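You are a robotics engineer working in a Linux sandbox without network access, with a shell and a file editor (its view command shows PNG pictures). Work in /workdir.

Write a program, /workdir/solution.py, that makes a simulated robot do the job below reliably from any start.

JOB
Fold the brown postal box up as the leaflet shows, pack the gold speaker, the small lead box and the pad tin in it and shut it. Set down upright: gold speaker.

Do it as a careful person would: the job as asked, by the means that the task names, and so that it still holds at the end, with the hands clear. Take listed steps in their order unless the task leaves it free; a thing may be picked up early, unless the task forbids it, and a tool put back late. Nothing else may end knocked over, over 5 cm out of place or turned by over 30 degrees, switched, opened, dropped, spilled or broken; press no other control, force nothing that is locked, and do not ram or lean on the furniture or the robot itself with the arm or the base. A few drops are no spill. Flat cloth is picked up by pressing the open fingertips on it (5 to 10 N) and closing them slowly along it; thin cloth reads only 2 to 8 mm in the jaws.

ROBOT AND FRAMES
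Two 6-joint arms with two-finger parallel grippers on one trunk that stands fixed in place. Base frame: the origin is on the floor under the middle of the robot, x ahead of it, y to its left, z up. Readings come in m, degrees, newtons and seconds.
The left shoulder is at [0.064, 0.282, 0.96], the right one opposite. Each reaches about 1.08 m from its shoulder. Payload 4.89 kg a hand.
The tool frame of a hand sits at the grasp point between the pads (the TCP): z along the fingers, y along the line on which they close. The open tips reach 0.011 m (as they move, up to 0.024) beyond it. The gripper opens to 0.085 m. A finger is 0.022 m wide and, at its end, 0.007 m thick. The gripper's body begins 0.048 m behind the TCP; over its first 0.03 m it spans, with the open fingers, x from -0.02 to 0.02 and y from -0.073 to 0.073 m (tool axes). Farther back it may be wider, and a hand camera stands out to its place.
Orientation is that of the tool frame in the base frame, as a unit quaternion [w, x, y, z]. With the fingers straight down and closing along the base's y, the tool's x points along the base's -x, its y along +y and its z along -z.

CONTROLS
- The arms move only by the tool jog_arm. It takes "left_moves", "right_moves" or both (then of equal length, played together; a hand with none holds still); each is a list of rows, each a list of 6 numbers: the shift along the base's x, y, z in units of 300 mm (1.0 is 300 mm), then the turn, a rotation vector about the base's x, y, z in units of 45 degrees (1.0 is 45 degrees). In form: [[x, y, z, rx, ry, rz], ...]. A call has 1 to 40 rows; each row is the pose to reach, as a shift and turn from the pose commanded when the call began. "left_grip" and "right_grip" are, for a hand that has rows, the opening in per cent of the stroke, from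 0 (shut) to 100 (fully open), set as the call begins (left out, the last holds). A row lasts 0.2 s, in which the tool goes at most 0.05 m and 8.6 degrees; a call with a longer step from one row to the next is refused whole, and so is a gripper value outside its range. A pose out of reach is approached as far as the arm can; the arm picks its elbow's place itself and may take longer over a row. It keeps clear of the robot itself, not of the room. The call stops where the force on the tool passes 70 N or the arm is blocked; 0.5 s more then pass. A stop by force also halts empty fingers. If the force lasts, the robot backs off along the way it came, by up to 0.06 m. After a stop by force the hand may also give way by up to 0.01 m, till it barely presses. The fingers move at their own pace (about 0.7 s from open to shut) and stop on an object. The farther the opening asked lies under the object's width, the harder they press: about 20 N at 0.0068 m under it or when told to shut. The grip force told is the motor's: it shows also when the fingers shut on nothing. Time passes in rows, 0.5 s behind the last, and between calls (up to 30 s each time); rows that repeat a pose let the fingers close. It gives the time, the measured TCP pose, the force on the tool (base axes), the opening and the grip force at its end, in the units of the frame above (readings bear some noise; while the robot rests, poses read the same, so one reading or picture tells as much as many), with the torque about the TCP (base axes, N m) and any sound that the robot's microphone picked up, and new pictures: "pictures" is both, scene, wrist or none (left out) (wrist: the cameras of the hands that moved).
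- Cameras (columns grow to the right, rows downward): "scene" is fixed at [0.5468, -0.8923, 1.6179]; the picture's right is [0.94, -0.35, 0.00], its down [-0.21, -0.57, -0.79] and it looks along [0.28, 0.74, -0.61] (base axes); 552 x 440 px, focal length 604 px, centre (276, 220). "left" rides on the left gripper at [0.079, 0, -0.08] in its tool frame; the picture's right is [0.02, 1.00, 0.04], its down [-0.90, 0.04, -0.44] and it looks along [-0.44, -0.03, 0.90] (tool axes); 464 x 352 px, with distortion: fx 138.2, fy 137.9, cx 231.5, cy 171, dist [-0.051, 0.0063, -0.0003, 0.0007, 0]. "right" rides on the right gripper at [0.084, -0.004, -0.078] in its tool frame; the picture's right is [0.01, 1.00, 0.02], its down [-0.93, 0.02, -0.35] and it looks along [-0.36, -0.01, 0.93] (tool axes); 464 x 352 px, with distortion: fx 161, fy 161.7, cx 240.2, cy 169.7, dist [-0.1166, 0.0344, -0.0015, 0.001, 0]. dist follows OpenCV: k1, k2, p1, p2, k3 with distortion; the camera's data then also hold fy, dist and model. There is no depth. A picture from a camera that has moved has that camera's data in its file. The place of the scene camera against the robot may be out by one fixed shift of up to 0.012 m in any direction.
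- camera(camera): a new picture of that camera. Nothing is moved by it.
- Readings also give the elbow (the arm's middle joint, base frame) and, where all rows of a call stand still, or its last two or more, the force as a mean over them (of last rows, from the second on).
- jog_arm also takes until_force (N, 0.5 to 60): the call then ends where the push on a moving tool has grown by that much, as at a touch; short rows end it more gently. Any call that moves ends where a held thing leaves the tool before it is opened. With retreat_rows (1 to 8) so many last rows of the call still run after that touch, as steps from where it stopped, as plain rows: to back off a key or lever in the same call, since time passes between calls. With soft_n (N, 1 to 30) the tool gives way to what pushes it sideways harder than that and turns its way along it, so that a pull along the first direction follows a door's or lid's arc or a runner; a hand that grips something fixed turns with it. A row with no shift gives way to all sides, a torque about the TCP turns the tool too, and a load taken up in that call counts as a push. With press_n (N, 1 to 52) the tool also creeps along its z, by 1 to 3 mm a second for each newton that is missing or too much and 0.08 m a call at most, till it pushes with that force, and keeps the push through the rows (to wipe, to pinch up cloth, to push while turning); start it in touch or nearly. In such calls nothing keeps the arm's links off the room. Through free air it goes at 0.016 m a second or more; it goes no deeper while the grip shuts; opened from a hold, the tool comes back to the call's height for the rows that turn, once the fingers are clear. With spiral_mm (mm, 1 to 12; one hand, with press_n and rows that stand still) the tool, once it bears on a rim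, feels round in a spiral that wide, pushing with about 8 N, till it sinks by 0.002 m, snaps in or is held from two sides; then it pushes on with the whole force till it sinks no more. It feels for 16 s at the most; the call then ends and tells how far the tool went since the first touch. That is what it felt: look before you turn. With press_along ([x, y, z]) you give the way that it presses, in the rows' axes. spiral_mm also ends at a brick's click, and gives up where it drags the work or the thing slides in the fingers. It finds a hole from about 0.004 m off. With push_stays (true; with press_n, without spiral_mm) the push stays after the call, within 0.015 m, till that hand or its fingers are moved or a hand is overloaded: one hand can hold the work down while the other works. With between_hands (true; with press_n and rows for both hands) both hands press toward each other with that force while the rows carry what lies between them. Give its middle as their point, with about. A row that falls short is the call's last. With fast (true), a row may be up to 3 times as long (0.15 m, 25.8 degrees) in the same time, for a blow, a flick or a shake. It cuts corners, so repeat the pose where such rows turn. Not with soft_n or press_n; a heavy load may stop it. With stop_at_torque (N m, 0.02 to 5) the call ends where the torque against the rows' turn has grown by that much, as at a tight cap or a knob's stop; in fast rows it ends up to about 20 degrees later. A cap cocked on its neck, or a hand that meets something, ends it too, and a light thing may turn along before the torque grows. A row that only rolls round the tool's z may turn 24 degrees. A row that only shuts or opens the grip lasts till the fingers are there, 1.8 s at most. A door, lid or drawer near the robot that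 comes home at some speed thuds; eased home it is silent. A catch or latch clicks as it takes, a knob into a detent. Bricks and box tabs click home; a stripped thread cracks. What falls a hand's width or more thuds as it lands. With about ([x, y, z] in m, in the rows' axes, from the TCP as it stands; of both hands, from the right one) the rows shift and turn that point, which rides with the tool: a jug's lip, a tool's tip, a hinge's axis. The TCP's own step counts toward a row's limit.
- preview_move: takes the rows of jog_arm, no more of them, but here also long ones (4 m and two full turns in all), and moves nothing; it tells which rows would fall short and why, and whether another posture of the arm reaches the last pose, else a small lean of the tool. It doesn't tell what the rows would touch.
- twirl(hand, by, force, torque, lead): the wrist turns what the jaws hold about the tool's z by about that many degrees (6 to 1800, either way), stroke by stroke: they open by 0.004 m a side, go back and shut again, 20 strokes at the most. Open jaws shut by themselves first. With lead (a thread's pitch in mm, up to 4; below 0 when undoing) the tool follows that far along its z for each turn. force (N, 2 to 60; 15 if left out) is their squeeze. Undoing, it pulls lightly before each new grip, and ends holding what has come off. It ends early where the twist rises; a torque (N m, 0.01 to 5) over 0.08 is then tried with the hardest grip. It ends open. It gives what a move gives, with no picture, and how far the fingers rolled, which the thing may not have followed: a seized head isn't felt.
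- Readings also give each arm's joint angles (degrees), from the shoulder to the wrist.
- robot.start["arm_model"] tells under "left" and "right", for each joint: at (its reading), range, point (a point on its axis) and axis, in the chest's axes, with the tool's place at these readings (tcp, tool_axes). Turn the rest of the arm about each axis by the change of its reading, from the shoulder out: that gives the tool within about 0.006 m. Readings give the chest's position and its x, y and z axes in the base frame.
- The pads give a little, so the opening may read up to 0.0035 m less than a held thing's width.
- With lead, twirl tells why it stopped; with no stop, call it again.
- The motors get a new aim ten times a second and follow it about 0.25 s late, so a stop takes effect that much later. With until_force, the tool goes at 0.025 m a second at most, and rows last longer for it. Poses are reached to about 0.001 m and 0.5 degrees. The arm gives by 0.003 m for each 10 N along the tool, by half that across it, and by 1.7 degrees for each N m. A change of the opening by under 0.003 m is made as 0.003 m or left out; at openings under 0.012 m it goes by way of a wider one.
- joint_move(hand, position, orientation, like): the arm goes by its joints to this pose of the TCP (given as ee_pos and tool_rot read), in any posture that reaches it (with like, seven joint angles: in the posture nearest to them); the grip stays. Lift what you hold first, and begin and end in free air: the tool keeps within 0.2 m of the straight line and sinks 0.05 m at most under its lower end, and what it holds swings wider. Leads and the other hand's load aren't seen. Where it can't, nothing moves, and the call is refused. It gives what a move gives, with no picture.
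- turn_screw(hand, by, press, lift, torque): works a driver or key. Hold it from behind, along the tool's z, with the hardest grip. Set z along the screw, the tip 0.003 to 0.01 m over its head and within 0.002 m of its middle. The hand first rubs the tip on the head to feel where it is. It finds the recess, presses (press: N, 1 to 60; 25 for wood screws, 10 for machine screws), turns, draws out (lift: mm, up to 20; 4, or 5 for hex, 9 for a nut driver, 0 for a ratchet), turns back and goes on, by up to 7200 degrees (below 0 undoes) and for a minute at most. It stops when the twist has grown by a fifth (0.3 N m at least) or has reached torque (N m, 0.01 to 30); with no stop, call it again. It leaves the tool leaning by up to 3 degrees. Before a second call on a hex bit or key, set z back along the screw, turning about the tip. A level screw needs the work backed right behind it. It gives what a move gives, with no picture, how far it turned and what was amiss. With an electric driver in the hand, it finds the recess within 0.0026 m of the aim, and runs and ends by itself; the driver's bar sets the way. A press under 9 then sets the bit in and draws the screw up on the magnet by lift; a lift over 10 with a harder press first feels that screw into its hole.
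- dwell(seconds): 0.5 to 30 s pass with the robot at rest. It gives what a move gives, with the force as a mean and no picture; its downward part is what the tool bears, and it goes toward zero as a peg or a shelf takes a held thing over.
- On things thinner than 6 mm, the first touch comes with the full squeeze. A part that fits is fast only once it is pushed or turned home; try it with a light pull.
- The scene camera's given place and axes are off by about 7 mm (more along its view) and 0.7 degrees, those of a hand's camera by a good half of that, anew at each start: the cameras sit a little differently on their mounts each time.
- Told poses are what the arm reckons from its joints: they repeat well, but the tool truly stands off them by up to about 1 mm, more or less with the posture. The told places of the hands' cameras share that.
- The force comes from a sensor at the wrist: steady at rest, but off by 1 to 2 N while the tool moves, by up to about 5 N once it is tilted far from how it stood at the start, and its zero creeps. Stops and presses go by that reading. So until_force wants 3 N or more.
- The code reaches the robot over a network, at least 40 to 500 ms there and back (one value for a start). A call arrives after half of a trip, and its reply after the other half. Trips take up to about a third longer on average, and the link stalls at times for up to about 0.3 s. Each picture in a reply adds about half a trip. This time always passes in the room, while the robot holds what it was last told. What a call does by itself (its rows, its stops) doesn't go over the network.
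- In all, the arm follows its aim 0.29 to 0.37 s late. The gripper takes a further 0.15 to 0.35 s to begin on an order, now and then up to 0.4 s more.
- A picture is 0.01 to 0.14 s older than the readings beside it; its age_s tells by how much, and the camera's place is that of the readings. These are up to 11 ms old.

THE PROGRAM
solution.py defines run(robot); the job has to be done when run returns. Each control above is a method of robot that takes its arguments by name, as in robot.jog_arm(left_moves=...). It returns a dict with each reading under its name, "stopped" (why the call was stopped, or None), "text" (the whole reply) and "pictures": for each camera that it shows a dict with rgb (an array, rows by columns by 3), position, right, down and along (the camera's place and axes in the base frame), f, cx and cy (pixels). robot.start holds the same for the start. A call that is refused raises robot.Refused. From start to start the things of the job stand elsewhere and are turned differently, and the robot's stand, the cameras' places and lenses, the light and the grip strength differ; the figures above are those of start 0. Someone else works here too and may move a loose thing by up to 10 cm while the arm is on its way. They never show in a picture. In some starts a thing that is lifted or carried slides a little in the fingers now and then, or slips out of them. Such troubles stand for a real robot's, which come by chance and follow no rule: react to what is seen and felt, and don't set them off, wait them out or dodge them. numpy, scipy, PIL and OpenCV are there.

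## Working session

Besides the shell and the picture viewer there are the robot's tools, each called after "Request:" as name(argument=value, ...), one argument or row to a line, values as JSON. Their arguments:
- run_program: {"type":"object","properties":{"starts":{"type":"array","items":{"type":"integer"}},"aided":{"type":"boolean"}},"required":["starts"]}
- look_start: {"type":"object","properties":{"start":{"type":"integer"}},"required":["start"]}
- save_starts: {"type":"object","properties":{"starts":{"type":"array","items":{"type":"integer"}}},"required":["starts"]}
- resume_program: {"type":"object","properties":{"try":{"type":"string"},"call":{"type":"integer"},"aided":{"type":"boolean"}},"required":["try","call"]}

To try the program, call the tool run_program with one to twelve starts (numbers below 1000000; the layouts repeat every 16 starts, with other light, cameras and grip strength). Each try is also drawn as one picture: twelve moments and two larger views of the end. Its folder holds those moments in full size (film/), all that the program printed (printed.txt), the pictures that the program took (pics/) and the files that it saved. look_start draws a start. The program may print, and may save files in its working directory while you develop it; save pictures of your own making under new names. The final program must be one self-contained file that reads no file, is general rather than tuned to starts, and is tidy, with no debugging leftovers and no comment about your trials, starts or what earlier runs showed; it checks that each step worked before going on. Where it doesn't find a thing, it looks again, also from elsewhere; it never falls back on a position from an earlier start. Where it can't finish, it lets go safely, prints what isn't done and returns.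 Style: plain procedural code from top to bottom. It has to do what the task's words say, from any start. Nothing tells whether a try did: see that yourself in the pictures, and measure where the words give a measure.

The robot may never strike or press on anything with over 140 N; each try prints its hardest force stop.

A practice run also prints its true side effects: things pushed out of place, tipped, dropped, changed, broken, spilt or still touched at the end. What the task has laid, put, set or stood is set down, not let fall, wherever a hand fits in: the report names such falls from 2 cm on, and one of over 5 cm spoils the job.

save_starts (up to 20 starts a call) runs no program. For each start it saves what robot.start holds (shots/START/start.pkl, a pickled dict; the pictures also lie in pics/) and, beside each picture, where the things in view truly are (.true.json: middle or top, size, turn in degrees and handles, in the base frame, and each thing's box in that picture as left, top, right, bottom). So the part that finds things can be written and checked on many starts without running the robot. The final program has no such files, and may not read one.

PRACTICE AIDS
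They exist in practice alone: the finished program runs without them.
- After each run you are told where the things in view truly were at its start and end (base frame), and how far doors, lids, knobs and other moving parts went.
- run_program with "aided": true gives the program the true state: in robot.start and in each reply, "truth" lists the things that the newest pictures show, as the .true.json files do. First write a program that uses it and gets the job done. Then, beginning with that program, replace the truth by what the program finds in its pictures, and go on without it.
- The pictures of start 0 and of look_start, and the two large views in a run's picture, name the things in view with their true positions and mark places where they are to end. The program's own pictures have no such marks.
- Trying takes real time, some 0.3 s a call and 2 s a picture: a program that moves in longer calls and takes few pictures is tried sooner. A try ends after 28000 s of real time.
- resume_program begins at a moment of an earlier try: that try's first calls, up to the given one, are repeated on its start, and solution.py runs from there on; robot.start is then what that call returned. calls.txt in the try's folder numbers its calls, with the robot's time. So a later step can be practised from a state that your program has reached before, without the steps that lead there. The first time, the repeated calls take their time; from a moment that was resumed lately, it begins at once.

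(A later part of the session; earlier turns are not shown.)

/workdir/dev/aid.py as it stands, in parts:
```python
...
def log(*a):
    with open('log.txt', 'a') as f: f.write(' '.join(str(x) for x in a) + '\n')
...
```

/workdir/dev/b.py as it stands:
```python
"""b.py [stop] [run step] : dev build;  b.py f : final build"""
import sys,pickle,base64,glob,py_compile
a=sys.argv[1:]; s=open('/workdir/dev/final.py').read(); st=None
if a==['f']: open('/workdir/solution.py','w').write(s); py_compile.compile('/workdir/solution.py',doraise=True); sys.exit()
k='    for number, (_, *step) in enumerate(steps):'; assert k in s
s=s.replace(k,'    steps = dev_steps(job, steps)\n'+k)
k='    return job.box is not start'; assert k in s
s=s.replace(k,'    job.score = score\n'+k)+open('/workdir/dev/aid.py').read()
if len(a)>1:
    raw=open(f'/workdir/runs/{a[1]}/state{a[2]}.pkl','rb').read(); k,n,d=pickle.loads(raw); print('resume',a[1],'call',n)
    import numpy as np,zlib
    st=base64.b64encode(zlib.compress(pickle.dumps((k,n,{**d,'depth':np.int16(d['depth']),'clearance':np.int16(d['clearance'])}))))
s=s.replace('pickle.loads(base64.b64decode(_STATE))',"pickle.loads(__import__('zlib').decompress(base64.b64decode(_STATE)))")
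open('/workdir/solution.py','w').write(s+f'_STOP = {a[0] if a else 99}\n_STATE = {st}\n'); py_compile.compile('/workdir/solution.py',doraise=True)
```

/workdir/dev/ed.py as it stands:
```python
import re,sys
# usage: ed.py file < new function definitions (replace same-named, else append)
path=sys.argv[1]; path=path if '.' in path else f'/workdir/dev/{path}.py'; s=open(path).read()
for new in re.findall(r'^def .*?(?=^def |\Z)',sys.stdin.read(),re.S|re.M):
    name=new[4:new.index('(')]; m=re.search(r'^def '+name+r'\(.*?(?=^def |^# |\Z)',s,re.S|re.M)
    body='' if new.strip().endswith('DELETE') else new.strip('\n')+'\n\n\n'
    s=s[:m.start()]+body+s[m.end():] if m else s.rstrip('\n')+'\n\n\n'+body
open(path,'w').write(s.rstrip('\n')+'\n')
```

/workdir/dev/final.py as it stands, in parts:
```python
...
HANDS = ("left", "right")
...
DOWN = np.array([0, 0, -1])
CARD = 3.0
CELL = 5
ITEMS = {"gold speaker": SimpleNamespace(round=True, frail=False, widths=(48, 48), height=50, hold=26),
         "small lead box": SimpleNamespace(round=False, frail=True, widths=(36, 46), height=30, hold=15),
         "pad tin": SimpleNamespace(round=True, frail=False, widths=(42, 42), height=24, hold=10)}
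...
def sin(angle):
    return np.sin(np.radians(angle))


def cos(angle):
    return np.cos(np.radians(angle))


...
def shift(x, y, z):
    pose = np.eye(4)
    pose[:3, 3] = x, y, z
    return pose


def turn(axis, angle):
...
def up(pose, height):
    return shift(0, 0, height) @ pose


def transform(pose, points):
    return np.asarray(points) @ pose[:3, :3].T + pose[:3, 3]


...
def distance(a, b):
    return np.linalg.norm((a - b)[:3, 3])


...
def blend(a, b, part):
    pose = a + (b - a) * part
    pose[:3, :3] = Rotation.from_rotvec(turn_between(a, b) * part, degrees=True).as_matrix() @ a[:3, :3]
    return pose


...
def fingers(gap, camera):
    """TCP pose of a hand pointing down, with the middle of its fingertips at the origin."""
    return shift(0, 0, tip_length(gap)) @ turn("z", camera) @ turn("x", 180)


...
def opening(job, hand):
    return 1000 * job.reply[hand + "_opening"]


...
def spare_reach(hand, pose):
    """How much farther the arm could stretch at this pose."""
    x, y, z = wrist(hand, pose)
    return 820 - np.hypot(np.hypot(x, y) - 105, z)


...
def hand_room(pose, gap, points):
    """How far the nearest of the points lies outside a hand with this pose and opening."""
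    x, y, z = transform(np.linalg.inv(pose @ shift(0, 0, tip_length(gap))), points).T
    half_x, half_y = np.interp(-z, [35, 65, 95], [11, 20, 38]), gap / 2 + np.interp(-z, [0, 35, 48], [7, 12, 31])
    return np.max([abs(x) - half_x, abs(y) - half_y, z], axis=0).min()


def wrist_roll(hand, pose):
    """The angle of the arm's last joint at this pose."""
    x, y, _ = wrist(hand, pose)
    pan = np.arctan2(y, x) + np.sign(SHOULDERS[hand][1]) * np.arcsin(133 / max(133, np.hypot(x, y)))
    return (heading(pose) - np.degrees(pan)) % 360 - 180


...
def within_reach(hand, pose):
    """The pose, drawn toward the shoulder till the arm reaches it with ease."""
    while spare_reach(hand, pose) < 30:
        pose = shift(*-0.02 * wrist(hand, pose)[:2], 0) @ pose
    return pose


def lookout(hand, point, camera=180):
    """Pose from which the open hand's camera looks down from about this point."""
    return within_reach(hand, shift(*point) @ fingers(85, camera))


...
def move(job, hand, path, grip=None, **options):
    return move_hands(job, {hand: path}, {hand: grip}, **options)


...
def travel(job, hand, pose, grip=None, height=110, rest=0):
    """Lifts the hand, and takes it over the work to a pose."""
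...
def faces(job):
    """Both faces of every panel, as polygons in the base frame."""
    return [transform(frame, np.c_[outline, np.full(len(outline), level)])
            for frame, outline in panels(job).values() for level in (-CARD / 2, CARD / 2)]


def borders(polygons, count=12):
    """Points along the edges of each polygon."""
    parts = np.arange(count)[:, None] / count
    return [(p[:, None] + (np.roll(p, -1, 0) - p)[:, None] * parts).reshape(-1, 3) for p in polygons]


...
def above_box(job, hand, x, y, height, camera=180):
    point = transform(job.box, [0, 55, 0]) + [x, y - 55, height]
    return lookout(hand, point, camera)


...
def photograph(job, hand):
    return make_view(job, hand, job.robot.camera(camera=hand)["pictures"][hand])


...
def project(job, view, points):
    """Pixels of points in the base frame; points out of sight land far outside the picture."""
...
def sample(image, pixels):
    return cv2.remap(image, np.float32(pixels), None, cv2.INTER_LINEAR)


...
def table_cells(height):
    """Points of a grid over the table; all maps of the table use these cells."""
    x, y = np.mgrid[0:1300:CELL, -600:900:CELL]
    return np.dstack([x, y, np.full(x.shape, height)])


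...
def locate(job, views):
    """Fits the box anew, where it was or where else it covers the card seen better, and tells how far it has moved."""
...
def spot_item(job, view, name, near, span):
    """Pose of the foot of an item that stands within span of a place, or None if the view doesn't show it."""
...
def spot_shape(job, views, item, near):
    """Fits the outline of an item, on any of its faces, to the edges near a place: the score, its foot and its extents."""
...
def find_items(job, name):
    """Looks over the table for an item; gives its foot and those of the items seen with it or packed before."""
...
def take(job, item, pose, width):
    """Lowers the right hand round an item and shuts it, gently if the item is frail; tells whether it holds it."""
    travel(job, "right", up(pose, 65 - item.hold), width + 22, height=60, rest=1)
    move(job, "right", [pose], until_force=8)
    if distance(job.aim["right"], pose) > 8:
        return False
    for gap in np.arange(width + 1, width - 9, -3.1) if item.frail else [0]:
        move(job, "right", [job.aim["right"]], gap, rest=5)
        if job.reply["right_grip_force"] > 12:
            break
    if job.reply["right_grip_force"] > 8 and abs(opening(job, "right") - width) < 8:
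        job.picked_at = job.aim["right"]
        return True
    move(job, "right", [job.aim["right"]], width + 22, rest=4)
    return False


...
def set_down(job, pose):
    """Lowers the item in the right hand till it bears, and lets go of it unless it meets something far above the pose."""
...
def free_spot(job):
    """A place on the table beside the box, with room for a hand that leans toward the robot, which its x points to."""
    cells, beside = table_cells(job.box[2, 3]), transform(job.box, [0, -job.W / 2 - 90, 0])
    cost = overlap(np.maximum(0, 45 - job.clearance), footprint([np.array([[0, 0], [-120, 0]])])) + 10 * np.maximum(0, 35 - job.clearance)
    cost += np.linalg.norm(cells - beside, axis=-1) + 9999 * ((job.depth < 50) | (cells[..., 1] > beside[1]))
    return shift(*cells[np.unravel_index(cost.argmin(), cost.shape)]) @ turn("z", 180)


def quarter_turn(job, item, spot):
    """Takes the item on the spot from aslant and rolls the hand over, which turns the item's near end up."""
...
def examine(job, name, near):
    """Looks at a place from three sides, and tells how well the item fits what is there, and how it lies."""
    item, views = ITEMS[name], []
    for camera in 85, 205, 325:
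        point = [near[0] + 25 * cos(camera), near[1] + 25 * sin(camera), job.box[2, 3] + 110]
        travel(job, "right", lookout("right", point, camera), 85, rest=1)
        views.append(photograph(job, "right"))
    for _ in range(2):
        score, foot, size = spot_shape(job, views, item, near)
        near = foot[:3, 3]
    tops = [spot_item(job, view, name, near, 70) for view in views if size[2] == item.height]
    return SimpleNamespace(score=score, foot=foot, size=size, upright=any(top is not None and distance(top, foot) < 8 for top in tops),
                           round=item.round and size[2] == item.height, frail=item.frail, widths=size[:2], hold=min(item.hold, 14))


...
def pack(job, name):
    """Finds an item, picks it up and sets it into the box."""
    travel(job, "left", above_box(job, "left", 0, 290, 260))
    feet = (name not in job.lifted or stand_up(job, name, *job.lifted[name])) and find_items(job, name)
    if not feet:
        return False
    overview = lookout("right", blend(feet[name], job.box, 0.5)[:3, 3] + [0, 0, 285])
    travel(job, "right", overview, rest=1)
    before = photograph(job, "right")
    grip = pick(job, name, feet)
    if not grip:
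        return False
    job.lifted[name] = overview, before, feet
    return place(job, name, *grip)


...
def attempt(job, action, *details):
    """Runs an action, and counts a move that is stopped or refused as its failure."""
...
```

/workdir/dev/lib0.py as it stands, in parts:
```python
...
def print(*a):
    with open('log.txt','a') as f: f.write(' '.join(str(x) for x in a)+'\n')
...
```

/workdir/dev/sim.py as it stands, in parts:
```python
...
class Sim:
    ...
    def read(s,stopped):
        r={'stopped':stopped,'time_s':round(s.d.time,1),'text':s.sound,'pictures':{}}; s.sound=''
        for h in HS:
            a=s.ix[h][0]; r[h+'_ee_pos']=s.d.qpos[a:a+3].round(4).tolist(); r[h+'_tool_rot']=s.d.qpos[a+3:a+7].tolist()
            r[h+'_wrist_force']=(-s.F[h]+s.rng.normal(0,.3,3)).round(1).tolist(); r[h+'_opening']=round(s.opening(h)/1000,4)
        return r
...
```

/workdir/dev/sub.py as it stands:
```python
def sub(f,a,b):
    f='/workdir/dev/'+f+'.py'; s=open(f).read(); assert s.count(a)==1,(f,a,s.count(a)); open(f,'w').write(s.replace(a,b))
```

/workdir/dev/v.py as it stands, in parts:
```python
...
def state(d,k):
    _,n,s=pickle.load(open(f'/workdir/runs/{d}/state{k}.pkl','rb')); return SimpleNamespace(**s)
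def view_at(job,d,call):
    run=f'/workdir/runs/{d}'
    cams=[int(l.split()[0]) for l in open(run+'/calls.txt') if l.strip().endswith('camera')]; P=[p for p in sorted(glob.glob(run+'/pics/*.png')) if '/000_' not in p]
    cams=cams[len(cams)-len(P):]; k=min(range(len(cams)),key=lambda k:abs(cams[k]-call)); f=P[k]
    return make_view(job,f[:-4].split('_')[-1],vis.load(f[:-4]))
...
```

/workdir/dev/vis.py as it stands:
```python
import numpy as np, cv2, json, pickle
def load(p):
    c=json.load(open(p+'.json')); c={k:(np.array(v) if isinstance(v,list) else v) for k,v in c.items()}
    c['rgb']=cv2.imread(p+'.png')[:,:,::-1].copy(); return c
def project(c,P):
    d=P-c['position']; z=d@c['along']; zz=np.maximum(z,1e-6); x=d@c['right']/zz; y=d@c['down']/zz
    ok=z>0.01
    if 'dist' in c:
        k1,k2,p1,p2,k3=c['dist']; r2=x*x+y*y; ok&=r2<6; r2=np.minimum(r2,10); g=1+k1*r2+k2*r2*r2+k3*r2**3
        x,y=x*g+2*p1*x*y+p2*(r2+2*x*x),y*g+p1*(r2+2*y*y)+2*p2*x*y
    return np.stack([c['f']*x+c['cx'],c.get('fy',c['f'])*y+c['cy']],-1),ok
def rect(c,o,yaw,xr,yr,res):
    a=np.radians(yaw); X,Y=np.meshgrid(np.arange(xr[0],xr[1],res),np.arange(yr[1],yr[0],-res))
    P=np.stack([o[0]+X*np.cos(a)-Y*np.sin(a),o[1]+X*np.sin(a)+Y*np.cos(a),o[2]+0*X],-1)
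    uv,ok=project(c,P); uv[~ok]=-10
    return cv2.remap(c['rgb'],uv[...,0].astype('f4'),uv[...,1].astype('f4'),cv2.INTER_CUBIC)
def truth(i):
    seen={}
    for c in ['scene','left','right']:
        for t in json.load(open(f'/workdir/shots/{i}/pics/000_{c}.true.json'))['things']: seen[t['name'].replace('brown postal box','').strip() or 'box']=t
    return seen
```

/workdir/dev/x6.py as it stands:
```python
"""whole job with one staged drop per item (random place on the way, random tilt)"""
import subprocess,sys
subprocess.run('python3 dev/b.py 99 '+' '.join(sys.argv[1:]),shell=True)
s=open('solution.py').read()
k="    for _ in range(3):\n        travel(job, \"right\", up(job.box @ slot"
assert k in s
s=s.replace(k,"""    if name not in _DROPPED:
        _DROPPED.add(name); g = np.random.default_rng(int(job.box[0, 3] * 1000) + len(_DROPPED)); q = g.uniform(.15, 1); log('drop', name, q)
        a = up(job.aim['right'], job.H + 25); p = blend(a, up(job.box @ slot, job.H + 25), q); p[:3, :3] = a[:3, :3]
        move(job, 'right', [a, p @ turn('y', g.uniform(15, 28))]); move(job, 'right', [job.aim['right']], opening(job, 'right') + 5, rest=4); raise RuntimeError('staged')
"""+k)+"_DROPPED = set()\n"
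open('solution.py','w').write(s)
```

View /workdir/runs/070_start153/film.png

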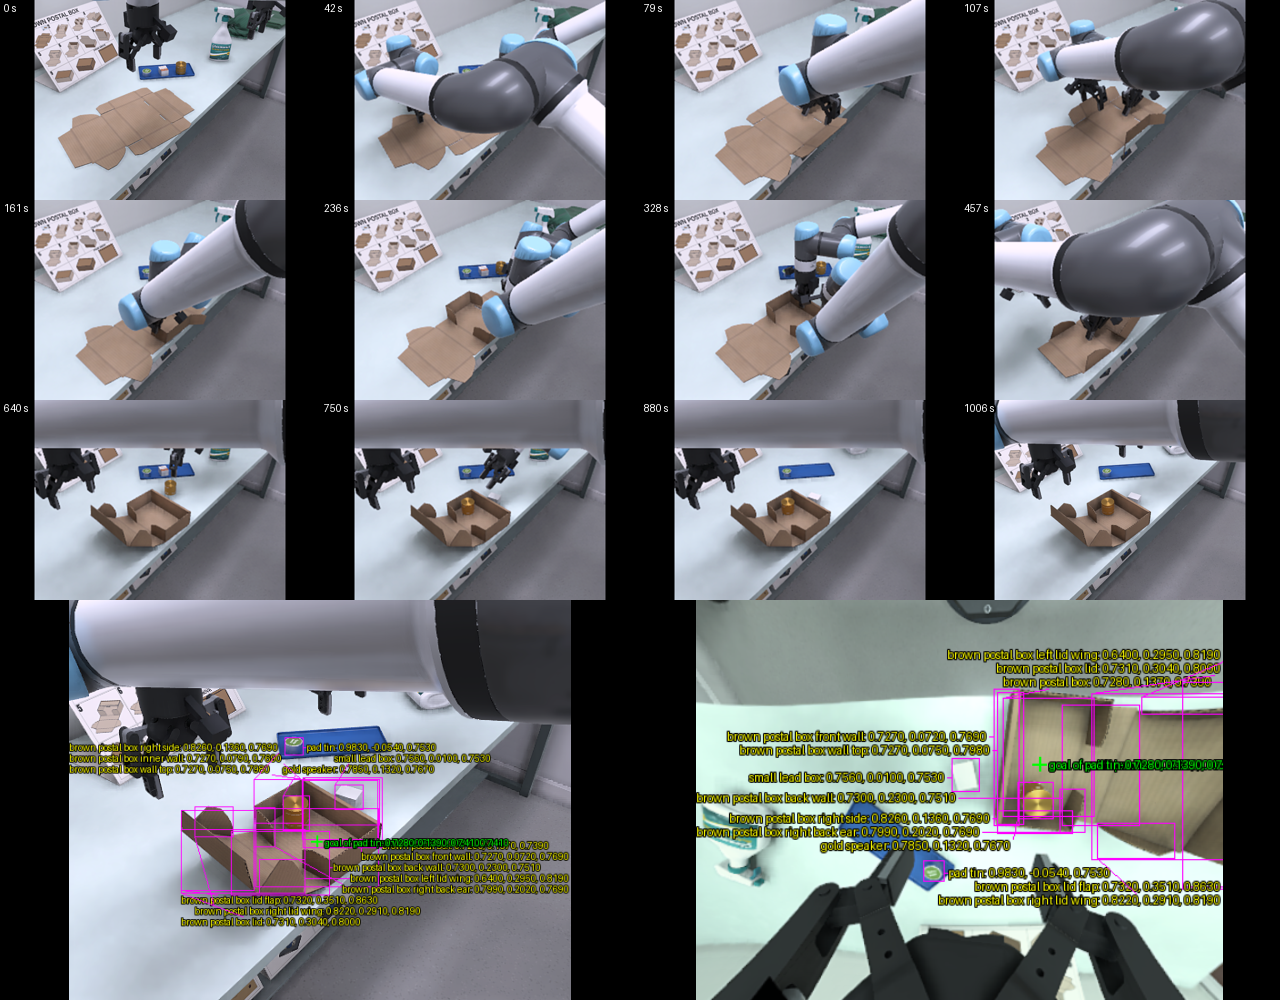

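```bash
cd /workdir && awk '$1>=388 && $1<=436 && $1!="#"' runs/070_start153/log.txt | cut -c1-130 | grep -v photograph | head -40; python3 dev/p.py 6 0.55 70_153:391 399 401 403 405 407 409 411 413 415 417 419 421 423 425 429 430 434; grep -c . runs/070_start153/calls.txt; grep -h "held thing left" runs/0[456]*/log.txt | cut -c1-90 | head -30
```

```text
389 travel 760.4 L e[-30,70,25]
390 travel 761.6 R e[-1,-1,63]
391 travel 763.1 R e[11,-62,-11] o85.3
393 travel 766.8 R e[109,-87,-177] o85.3
395 travel 768.0 R e[-1,-1,13]
396 travel 772.2 R e[9,-23,-13] o85.3
398 travel 773.4 R e[-1,-1,13]
399 travel 777.7 R [0,0,2] e[7,-15,-13] o85.3
401 travel 782.2 R e[-1,-1,93]
402 travel 786.9 R e[-24,-4,-13] o85.3
404 travel 788.9 R e[-2,-1,109]
405 travel 791.2 R e[0,-180,-13] o85.3
407 travel 792.9 R e[-1,-1,13]
408 travel 796.0 R e[-94,308,-14] o85.3
410 travel 797.6 R e[-1,-1,13]
411 travel 799.1 R e[-44,65,-13] o85.3
413 travel 801.5 R e[-69,72,2]
415 travel 805.9 R e[107,107,-185] o85.3
417 travel 807.8 R e[0,-1,21]
418 travel 809.2 R e[2,16,-21] o85.3
420 travel 811.1 R e[0,-1,21]
421 travel 812.5 R e[-22,24,-22] o85.3
423 travel 814.4 R e[0,0,21]
424 travel 815.8 R e[45,-65,-21] o85.3
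426 let_go 818.3 L o85.3 R o85.3
427 let_go 820.0 L e[0,0,79] R e[-17,-28,73]
428 stand_back 821.5 L R e[-1,0,73]
429 stand_back 825.7 L e[30,-69,-105] o85.3 R e[-31,-136,-13] o85.3
432 travel 828.5 L e[-30,70,25]
433 travel 829.7 R e[-1,-1,64]
434 travel 831.2 R e[11,-62,-11] o85.3
436 travel 834.8 R e[109,-87,-177] o85.3
535
113 fold_ear 248.6 L e[19,40,-2] stopped in row 4 (left hand): the held thing left the too
149 roll_front 336.6 l [-1,1,5] R e[1,2,4] o40.0g1 stopped in row 2 (right hand): the held
153 roll_front 342.3 l [-1,1,5] R [-1,-1,3] e[1,1,8] o26.8g3 stopped in row 1 (right hand)
85 fold_ear 205.4 L e[-11,34,-2] r [0,-2,5] stopped in row 5 (left hand): the held thing l
94 fold_ear 231.1 L e[10,30,-1] r [0,-2,4] stopped in row 6 (left hand): the held thing le
128 roll_front 327.4 l [-3,-2,5] R [-1,-1,5] e[0,2,6] o31.2g3 stopped in row 2 (right hand
131 roll_front 332.1 l [-2,-2,4] R e[1,1,4] o27.2g3 stopped in row 1 (right hand): the hel
101 fold_ear 223.7 L e[19,38,-1] r [-2,0,5] stopped in row 4 (left hand): the held thing l
104 fold_ear 233.5 L e[19,38,-1] r [0,-1,4] stopped in row 4 (left hand): the held thing l
102 fold_ear 223.5 L e[18,37,-2] r [0,-1,4] stopped in row 4 (left hand): the held thing l
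78 fold_ear 155.4 L e[17,-37,-2] stopped in row 4 (left hand): the held thing left the too
107 fold_ear 229.7 L e[17,37,-2] r [0,1,3] stopped in row 4 (left hand): the held thing le
134 roll_front 312.8 R [-1,1,7] e[0,4,7] o52.7g2 stopped in row 4 (right hand): the held t
136 roll_front 316.6 l [-4,-1,4] R [-2,2,5] e[1,4,8] o43.6g8 stopped in row 5 (right hand)
138 roll_front 319.5 R [-1,3,4] e[1,3,8] o43.2g6 stopped in row 3 (right hand): the held t
143 roll_front 328.8 R [0,1,6] e[1,3,6] o52.4g2 stopped in row 5 (right hand): the held th
148 roll_front 338.6 R [-1,0,6] e[0,4,5] o53.3g2 stopped in row 5 (right hand): the held t
150 roll_front 342.2 l [-3,0,1] R [-1,-1,3] e[1,5,5] o47.2g7 stopped in row 4 (right hand)
152 roll_front 345.2 R [1,1,2] e[1,4,6] o46.8g6 stopped in row 2 (right hand): the held th
154 roll_front 348.3 R [1,2,2] e[0,3,6] o46.4g5 stopped in row 2 (right hand): the held th
156 roll_front 351.2 R [1,2,2] e[0,3,6] o46.4g6 stopped in row 2 (right hand): the held th
158 roll_front 354.2 l [-3,0,2] R [-2,0,3] e[1,3,6] o46.4g5 stopped in row 2 (right hand):
160 roll_front 357.1 R [1,1,3] e[0,3,6] o46.4g5 stopped in row 2 (right hand): the held th
162 roll_front 360.0 R [2,2,2] e[0,2,6] o46.4g5 stopped in row 2 (right hand): the held th
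164 roll_front 363.1 l [-3,0,2] R [-2,-1,5] e[1,2,6] o46.4g4 stopped in row 2 (right hand)
166 roll_front 366.2 R [-2,0,3] e[1,2,6] o46.4g5 stopped in row 2 (right hand): the held t
168 roll_front 369.2 R [1,0,2] e[1,2,6] o46.4g4 stopped in row 2 (right hand): the held th
170 roll_front 372.3 R [-3,-1,4] e[1,2,6] o46.4g4 stopped in row 2 (right hand): the held 
172 roll_front 375.2 R [0,1,3] e[1,2,6] o46.4g4 stopped in row 2 (right hand): the held th
174 roll_front 378.2 R [0,1,3] e[1,2,6] o46.4g5 stopped in row 2 (right hand): the held th
```

View /workdir/tmp/a.png

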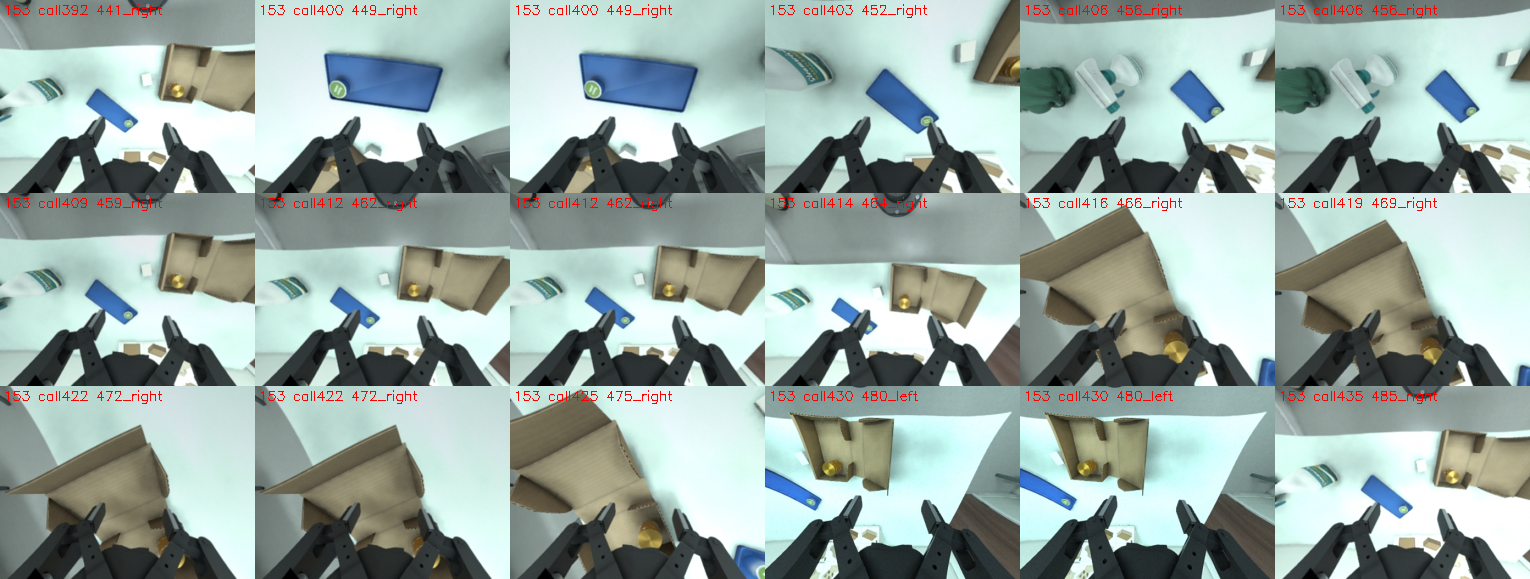

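```bash
cd /workdir && cat > tmp/g.py <<'E'
exec(open('/workdir/dev/v.py').read())
for s in (152,153,127,128,129,130,140,142,117,123):
    d=f'070_start{s}'; job=state(d,8); L=open(f'runs/{d}/log.txt').read().split('\n'); ph=[]; out=[]
    for i,l in enumerate(L):
        if ' photograph ' in l: ph.append(int(l.split()[0])); 
        if ' photograph ' in l and not L[i+1].startswith('#') and ' travel ' in L[i-1] and L[i-2][:6] in('# spot',) or (' photograph ' in l and not L[i+1].startswith('#') and L[i-3].startswith('# spot') and ' travel ' in L[i-2]): before=ph[-1]
        if l.startswith('# changed'):
            B,A=view_at(job,d,before),view_at(job,d,ph[-1])
            if distance(A.pose,B.pose)>3: out.append('?'); continue
            cells = table_cells(job.box[2, 3] + 20)
            ratio = cv2.GaussianBlur(np.log((A.image + 15) / (B.image + 15)), (0, 0), 1)
            change = np.clip(5 * np.abs(ratio - np.median(ratio, axis=(0, 1))).max(-1) - 0.25, 0, 1)
            ch = cv2.GaussianBlur(sample(change, project(job, A, cells)), (0, 0), 3)
            old=np.r_[eval(l.split(None,2)[2])[0],cells[0,0,2]] if eval(l.split(None,2)[2]) else job.box[:3,3]
            n=lambda v:np.linalg.norm(v,axis=-1)
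            ch*=(n(cells-old)+n(cells-job.box[:3,3])<n(old-job.box[:3,3])+220)&(cells[...,1]<job.box[1,3]+job.W/2)&(job.depth>0)
            o=[]
            for _ in range(3):
                p=cells[np.unravel_index(ch.argmax(),ch.shape)]; o.append('%d,%d:%.2f'%(*p[:2],ch.max())); ch*=n(cells-p)>55
            out.append(' '.join(o))
    print(s,' | '.join(out))
E
python3 tmp/g.py; for s in 130:356:360 140:436:458 117:446:456; do IFS=: read a b c <<< "$s"; echo "-- $a"; awk -v b=$b -v c=$c '$1+0>=b && $1+0<=c' runs/070_start$a/log.txt | cut -c1-110 | grep -v photograph; done
```

```text
152 835,-160:0.97 795,-200:0.85 810,-110:0.40 | 825,-155:0.99 660,-10:0.94 875,-180:0.55 | 975,-95:0.94 930,-35:0.78 1025,-120:0.32 | 875,-120:0.89 720,5:0.48 835,-80:0.27 | 875,-120:0.89 660,0:0.59 835,-80:0.31 | 875,-125:0.89 645,-15:0.69 835,-85:0.23
153 880,-180:0.97 845,-100:0.95 925,-215:0.56 | ? | 930,-115:0.91 760,-15:0.32 750,40:0.22 | ? | ?
127 605,-150:0.98 600,280:0.97 570,-105:0.55 | 565,-70:0.95 515,120:0.71 620,-75:0.34 | 565,10:0.92 555,140:0.45 510,5:0.26 | 565,10:0.91 555,140:0.46 585,270:0.21 | 565,10:0.92 555,140:0.46 510,15:0.19
128 860,-250:0.98 755,-125:0.95 805,-245:0.57 | 845,-145:0.93 765,-55:0.79 795,-120:0.23 | 840,-30:0.87 740,120:0.69 785,-25:0.14
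129 485,-195:0.99 575,180:0.98 595,85:0.96 | 565,-210:0.94 480,-55:0.65 620,-215:0.30 | 645,-175:0.91 545,125:0.61 490,135:0.28 | ?
130 600,-160:0.98 610,55:0.95 550,-135:0.31 | 520,-130:0.95 505,195:0.78 630,190:0.32 | ? | ?
140 590,-45:0.98 560,280:0.97 600,240:0.76 | 485,-25:0.95 465,275:0.75 430,-30:0.17 | 495,280:1.00 500,335:1.00 550,275:1.00 | ?
142 545,150:0.99 480,165:0.98 600,155:0.97 | 395,-155:0.95 390,5:0.75 360,-200:0.33 | 440,-115:0.87 530,235:0.72 440,230:0.20
117 370,-60:0.97 515,290:0.94 360,-5:0.40 | 475,-65:0.96 450,45:0.70 560,285:0.36 | 540,-95:0.50 535,-40:0.44 365,-90:0.39 | 560,295:0.19 600,240:0.11 600,365:0.08
123 545,-170:0.98 580,20:0.93 520,-220:0.39 | ? | 480,-155:0.93 480,0:0.69 610,160:0.33 | 420,-100:0.87 510,170:0.80 515,225:0.53 | 420,-100:0.87 505,175:0.87 510,230:0.69 | 415,-100:0.88 505,175:0.86 510,230:0.71
-- 130
356 travel 738.9 R e[2,-13,-186] o85.1
358 travel 741.4 R e[-39,7,-21] o58.2
359 take 743.0 R e[0,0,-16] stopped in row 1 (right hand): the force on the tool changed by as much as was ask
360 let_go 745.1 L o85.1 R o73.3
-- 140
437 travel 956.5 R e[0,0,12]
438 travel 961.0 R e[43,-4,-14] o85.2
440 travel 963.7 R e[0,0,12]
441 travel 971.0 R e[-38,339,-15] o85.2
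443 travel 972.3 R e[0,0,12]
444 travel 976.8 R e[-25,-36,-14] o85.2
446 travel 978.1 R e[0,-1,12]
447 travel 982.5 R e[43,-4,-14] o85.2
449 travel 986.9 R e[-23,5,-33] o68.4
450 take 989.8 R e[0,-1,-52]
451 take 992.2 R o49.2g4
452 take 994.6 R [-1,0,2] o48.8g11
453 take 1001.4 R [0,0,3] o48.4g17
454 travel 1003.0 R [0,0,-3] e[-1,-1,94]
455 travel 1006.6 R [-1,0,-3] e[63,-127,-75]
456 set_down 1008.4 R e[0,0,-14] stopped in row 1 (right hand): the force on the tool changed by as much as wa
457 set_down 1010.2 R o56.9
458 set_down 1011.8 R e[0,0,62]
-- 117
446 take 1063.3 R o35.6g9
447 take 1066.1 R o35.6g20
448 travel 1067.8 R e[-1,-1,85]
449 travel 1072.1 R e[16,237,-4]
452 set_down 1076.5 R e[0,0,-27] stopped in row 1 (right hand): the force on the tool changed by as much as wa
453 travel 1078.1 R e[0,0,46]
454 travel 1082.2 R e[-17,-238,-62]
455 set_down 1084.5 R e[-1,0,-32]
456 press 1086.0 R e[-1,0,-7]
```

```bash
cd /workdir && grep -H -B2 -E "(travel|set_down|press|place|pick) .*held thing left" runs/0*/log.txt | cut -c6-110 | grep -v "^$" | head -40; grep -c "held thing left" runs/0[456]*/printed.txt | grep -v ":0"
```

```text
037_start14/log.txt-151 travel 326.6 L o0.0 r [-3,-4,19]
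037_start14/log.txt-152 seat_tabs 329.5 R o11.2
037_start14/log.txt:153 press 331.1 L [0,0,2] e[1,0,13] stopped in row 4 (right hand): the held thing lef
051_start86/log.txt-291 pick 615.4 R o37.3
051_start86/log.txt-292 pick 617.3 R o36.0g5
051_start86/log.txt:293 travel 618.7 R stopped in row 4 (right hand): the held thing left the tool; the c
051_start93/log.txt-263 pick 584.0 R o46.4g30
051_start93/log.txt-264 travel 585.6 R [0,0,-2]
051_start93/log.txt:265 travel 588.9 R e[-19,-116,5] heard: thud stopped in row 13 (right hand): the held
063_start129/log.txt-# search_box 0.75
063_start129/log.txt-# locate 1
063_start129/log.txt:318 set_down 661.0 R e[1,0,46] stopped in row 1 (right hand): the held thing left th
070_start152/log.txt-286 take 683.0 R [3,5,1] e[1,0,-53]
070_start152/log.txt-287 take 685.7 R [2,5,1] e[1,0,-2] o48.8g27
070_start152/log.txt:288 travel 687.4 R [2,4,0] e[0,0,96] stopped in row 4 (right hand): the held thing l
070_start152/log.txt-649 take 1499.0 R [2,4,0] e[0,-2,-55]
070_start152/log.txt-650 take 1501.7 R [2,4,0] e[0,-2,-1] o41.6g28
070_start152/log.txt:651 travel 1503.1 R [2,4,0] e[0,-2,99] stopped in row 4 (right hand): the held thing
runs/051_start86/printed.txt:1
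runs/051_start93/printed.txt:1
runs/063_start129/printed.txt:1
runs/066_start152/printed.txt:1
```

```bash
cd /workdir && python3 dev/ed.py final <<'E'
def changed_places(job, before, after, start):
    """The places on the way from start to the box, two at most, where two views from the same pose clearly differ."""
    cells = table_cells(job.box[2, 3] + 20)
    ratio = cv2.GaussianBlur(np.log((after.image + 15) / (before.image + 15)), (0, 0), 1)
    change = np.clip(5 * np.abs(ratio - np.median(ratio, axis=(0, 1))).max(-1) - 0.25, 0, 1)
    change = cv2.GaussianBlur(sample(change, project(job, after, cells)), (0, 0), 3)
    detour = sum(np.linalg.norm(cells - end[:3, 3], axis=-1) for end in (start, job.box)) - distance(start, job.box)
    change *= (detour < 220) & (cells[..., 1] < job.box[1, 3] + job.W / 2) & (job.depth > 0)
    places = []
    while len(places) < 2 and change.max() > 0.25:
        places.append(cells[np.unravel_index(change.argmax(), change.shape)])
        change *= np.linalg.norm(cells - places[-1], axis=-1) > 55
    return places


def choose_grip(job, name, item, feet):
    """The grip on an item that is within reach and keeps the hand off the box and the other items."""
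    rims = [transform(feet[other], [[26 * cos(a), 26 * sin(a), ITEMS[other].height] for a in range(0, 360, 20)])
            for other in feet if other != name]
    obstacles = np.vstack([rim + depth * DOWN for rim in rims + borders(faces(job)) for depth in (0, 20, 40)])
    options = []
    for angle, askew, lean in product(range(0, 360, 90), range(-40, 50, 10) if item.round else (-10, 0, 10), (0, 8, 16, 24)):
        foot, width = feet[name] @ turn("z", angle + askew), item.widths[angle % 180 == 0]
        hold = shift(0, 0, item.hold + 8 + 9 * sin(lean)) @ turn("y", -lean) @ shift(0, 0, -8) @ fingers(width, 0)
        room, roll = hand_room(foot @ hold, width + 22, obstacles), abs(wrist_roll("right", foot @ hold))
        score = (min(20, room) + 3 * min(4, room) + 3 * min(15, spare_reach("right", up(foot @ hold, 70))) - 0.2 * lean
                 - 0.3 * width - 0.02 * roll - 10 * max(0, roll - 164) - 3 * abs(askew) * (not item.round))
        options.append(SimpleNamespace(score=score, foot=foot, hold=hold, width=width, lean=lean, play=min(22, 20 + 2 * room)))
    return max(options, key=lambda option: option.score)


def take(job, item, pose, width, play):
    """Lowers the right hand round an item and shuts it, gently if the item is frail; tells whether it holds it."""
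    wide = width + max(10, play)
    travel(job, "right", up(pose, 65 - item.hold), wide, height=60, rest=1)
    move(job, "right", [pose], until_force=8)
    if distance(job.aim["right"], pose) > 8:
        return False
    for gap in np.arange(width + 1, width - 9, -3.1) if item.frail else [0]:
        move(job, "right", [job.aim["right"]], gap, rest=5)
        if job.reply["right_grip_force"] > 12:
            break
    if job.reply["right_grip_force"] > 8 and abs(opening(job, "right") - width) < 8:
        job.picked_at = job.aim["right"]
        return True
    move(job, "right", [job.aim["right"]], wide, rest=4)
    return False


def pick(job, name, feet):
    """Looks at an item from close by and takes hold of it; gives the grip, or None."""
    for x, y in (-40, 0), (-5, 0), (-30, 45), (-30, -45):
        grip = choose_grip(job, name, ITEMS[name], feet)
        travel(job, "right", within_reach("right", grip.foot @ shift(x, y, 70) @ grip.hold), 85, rest=1)
        seen = spot_item(job, photograph(job, "right"), name, grip.foot[:3, 3], 70)
        if seen is not None:
            feet[name] = seen
            if distance(seen, grip.foot) < 15:
                break
    else:
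        return None
    grip = choose_grip(job, name, ITEMS[name], feet)
    return grip if take(job, ITEMS[name], grip.foot @ grip.hold, grip.width, grip.play) else None


def place(job, name, grip):
    """Carries the item in the right hand to a free place in the box, sets it down and looks whether it stands there."""
    targets = job.box @ [shift(job.L / 2 - 44, -3, CARD), shift(44 - job.L / 2, 0, CARD), shift(0, job.W / 2 - 42, CARD)]
    target = max(targets, key=lambda pose: min((distance(pose, foot) for foot in job.packed.values()), default=0))
    slot = np.linalg.inv(job.box) @ target
    hold = turn("z", 0 if grip.lean and slot[0, 3] > -1 else 180) @ np.linalg.inv(grip.foot) @ job.aim["right"]
    for _ in range(3):
        travel(job, "right", up(job.box @ slot @ hold, job.H + 20), height=job.H + 25 + ITEMS[name].hold, rest=1)
        if locate(job, [photograph(job, hand) for hand in HANDS]) < 5:
            break
    target = job.box @ slot
    if not set_down(job, target @ hold):
        return False
    for aside in (-40, 0), (-5, 0), (-30, 30):
        move(job, "right", [within_reach("right", up(target @ hold, job.H + 40) @ shift(*aside, 0))], 85, rest=2)
        foot = spot_item(job, photograph(job, "right"), name, target[:3, 3], 70)
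        if foot is not None and distance(foot, target) < 12:
            job.packed[name] = foot
            return True
    return False


def examine(job, name, near):
    """Looks at a place from three sides, and tells how well the item fits what is there, and how it lies."""
    item, views = ITEMS[name], []
    for camera in 85, 205, 325:
        point = [near[0] + 25 * cos(camera), near[1] + 25 * sin(camera), job.box[2, 3] + 110]
        travel(job, "right", lookout("right", point, camera), 85, rest=1)
        views.append(photograph(job, "right"))
    for _ in range(2):
        score, foot, size = spot_shape(job, views, item, near)
        near = foot[:3, 3]
    on_end = size[2] == item.height
    tops = [spot_item(job, view, name, near, 70) for view in views if on_end]
    return SimpleNamespace(score=score, foot=foot, size=size, upright=any(top is not None and distance(top, foot) < 8 for top in tops),
                           round=item.round and on_end, frail=item.frail, widths=size[:2], hold=item.hold if on_end else 13)


def stand_up(job, name, overview, before, feet):
    """Looks for an item that got lost on its way, and turns it over till it stands. One that is hemmed in in the box stays."""
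    travel(job, "right", overview, 85, 285, rest=1)
    places, spot = changed_places(job, before, photograph(job, "right"), feet[name]), free_spot(job)
    for _ in range(4):
        item = max((examine(job, name, near) for near in places), key=lambda fit: fit.score, default=None)
        if item is None or item.score < 0.42:
            return True
        grip = choose_grip(job, name, item, feet | {name: item.foot})
        x, y, _ = transform(np.linalg.inv(job.box), item.foot[:3, 3])
        if grip.play < 10 and abs(x) < job.L / 2 and abs(y) < job.W / 2 and (item.upright or name != "gold speaker"):
            job.packed[name] = item.foot
        if item.upright or name in job.packed:
            return True
        if not take(job, item, grip.foot @ grip.hold, grip.width, grip.play):
            break
        pose = spot @ np.linalg.inv(item.foot) @ job.aim["right"]
        travel(job, "right", up(pose, 25))
        if not (set_down(job, pose) and quarter_turn(job, item, spot)):
            break
        places = [spot[:3, 3]]
    return False


def pack(job, name):
    """Finds an item, picks it up and sets it into the box."""
    travel(job, "left", above_box(job, "left", 0, 290, 260))
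    if name in job.lifted and not stand_up(job, name, *job.lifted[name]):
        return False
    if name in job.packed:
        return True
    feet = find_items(job, name)
    if not feet:
        return False
    overview = lookout("right", blend(feet[name], job.box, 0.5)[:3, 3] + [0, 0, 285])
    travel(job, "right", overview, rest=1)
    before = photograph(job, "right")
    grip = pick(job, name, feet)
    if grip is None:
        return False
    job.lifted[name] = overview, before, feet
    return place(job, name, grip)
E
python3 - <<'E'
import sys; sys.path.insert(0,'/workdir/dev')
from sub import sub
sub('final','if not take(job, item, before, width):','if not take(job, item, before, width, 22):')
sub('final','''        for _ in range(4):
            if attempt(job, *step):''','''        for _ in range(6):
            if attempt(job, *step):''')
sub('final','(-150, -330, 30, 250))):','(-150, job.box[1, 3] - 150, -330))):')
sub('final','min(y, job.box[1, 3]), job.box[2, 3] + height','y, job.box[2, 3] + height')
sub('final','height = 285 if number else 190','height = 300 if number else 190')
sub('final','''    targets = job.box @ [shift(job.L / 2 - 44, -3, CARD), shift(44 - job.L / 2, 0, CARD), shift(0, job.W / 2 - 42, CARD)]
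    target = max(targets, key=lambda pose: min((distance(pose, foot) for foot in job.packed.values()), default=0))
    slot = np.linalg.inv(job.box) @ target
    hold = turn("z", 0 if grip.lean and slot[0, 3] > -1 else 180)''','''    slots = shift(job.L / 2 - 44, -3, CARD), shift(44 - job.L / 2, 0, CARD), shift(0, job.W / 2 - 42, CARD)
    slot = max(slots, key=lambda pose: min((distance(job.box @ pose, foot) for foot in job.packed.values()), default=0))
    hold = turn("z", 0 if grip.lean and slot[0, 3] >= 0 else 180)''')
E
cd /workdir; python3 dev/b.py f; python3 dev/lint.py; for s in 153:280:296 123:336:354; do IFS=: read a b c <<< "$s"; echo "-- $a"; awk -v b=$b -v c=$c '$1+0>=b{f=1} $1+0>=c{f=0} f' runs/070_start$a/log.txt | cut -c1-110 | grep -v photograph; done
```

```text
unused: ['run']
-- 153
280 travel 581.9 R e[0,0,13]
281 travel 585.0 R e[-93,308,-13] o85.3
# spot_item gold speaker [-4. -1.] 101
# spot_item small lead box [-0. -1.] -2
# spot_item pad tin [ 0. -1.] -111
283 travel 587.1 R e[-15,32,2]
285 travel 589.5 R e[107,-103,-177] o85.3
# spot_item gold speaker [-2. -1.] 101
287 travel 591.2 R e[-38,-7,-30] o70.5
288 take 593.4 R e[0,0,-39]
289 take 596.3 R o0.0
290 take 598.8 R o69.9
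291 let_go 600.5 L o85.3 R o84.8
292 let_go 602.0 L e[0,0,79] R e[0,0,80]
293 stand_back 603.9 L R e[0,-1,128]
294 stand_back 605.8 L e[30,-70,-105] o85.3 R e[-78,135,-13] o84.8
-- 123
336 travel 759.3 R e[43,-4,-14] o85.3
# spot_item gold speaker [1. 6.] 22
# spot_item gold speaker [-6. -4.] 22
# spot_item gold speaker [ 5. -4.] 22
# examine 0.52 (48, 48, 50) True gold speaker [ 2. -2.] -40 tilt 0
338 travel 762.4 R e[0,0,92]
339 travel 767.2 R e[-116,-156,-14] o85.3
# spot_item gold speaker [-8. -6.] 22
# spot_item small lead box [-1.  2.] -2
# spot_item pad tin [1. 0.] -130
341 travel 770.9 R e[81,246,95]
343 travel 773.7 R e[36,-58,-178] o85.3
# spot_item gold speaker [-3. -1.] 22
345 travel 775.7 R e[-29,-15,-32] o70.5
346 take 778.1 R e[0,0,-41]
347 take 780.9 R e[0,0,-2] o0.0
348 take 783.5 R e[0,0,-2] o69.9
349 let_go 785.3 L e[0,1,2] o85.3 R e[0,0,-3] o85.3
350 let_go 787.3 L e[-1,0,81] R e[0,0,79]
351 stand_back 789.3 L R e[0,0,129]
352 stand_back 791.5 L e[31,-70,-105] o85.3 R e[25,52,-14] o85.3
```

```bash
cd /workdir && sed -i 's/up(job.box @ slot, job.H + 25)/up(job.box @ slot @ hold, job.H + 25)/' dev/x6.py && python3 dev/x6.py && python3 -m py_compile solution.py
```

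```text
(no output)
```

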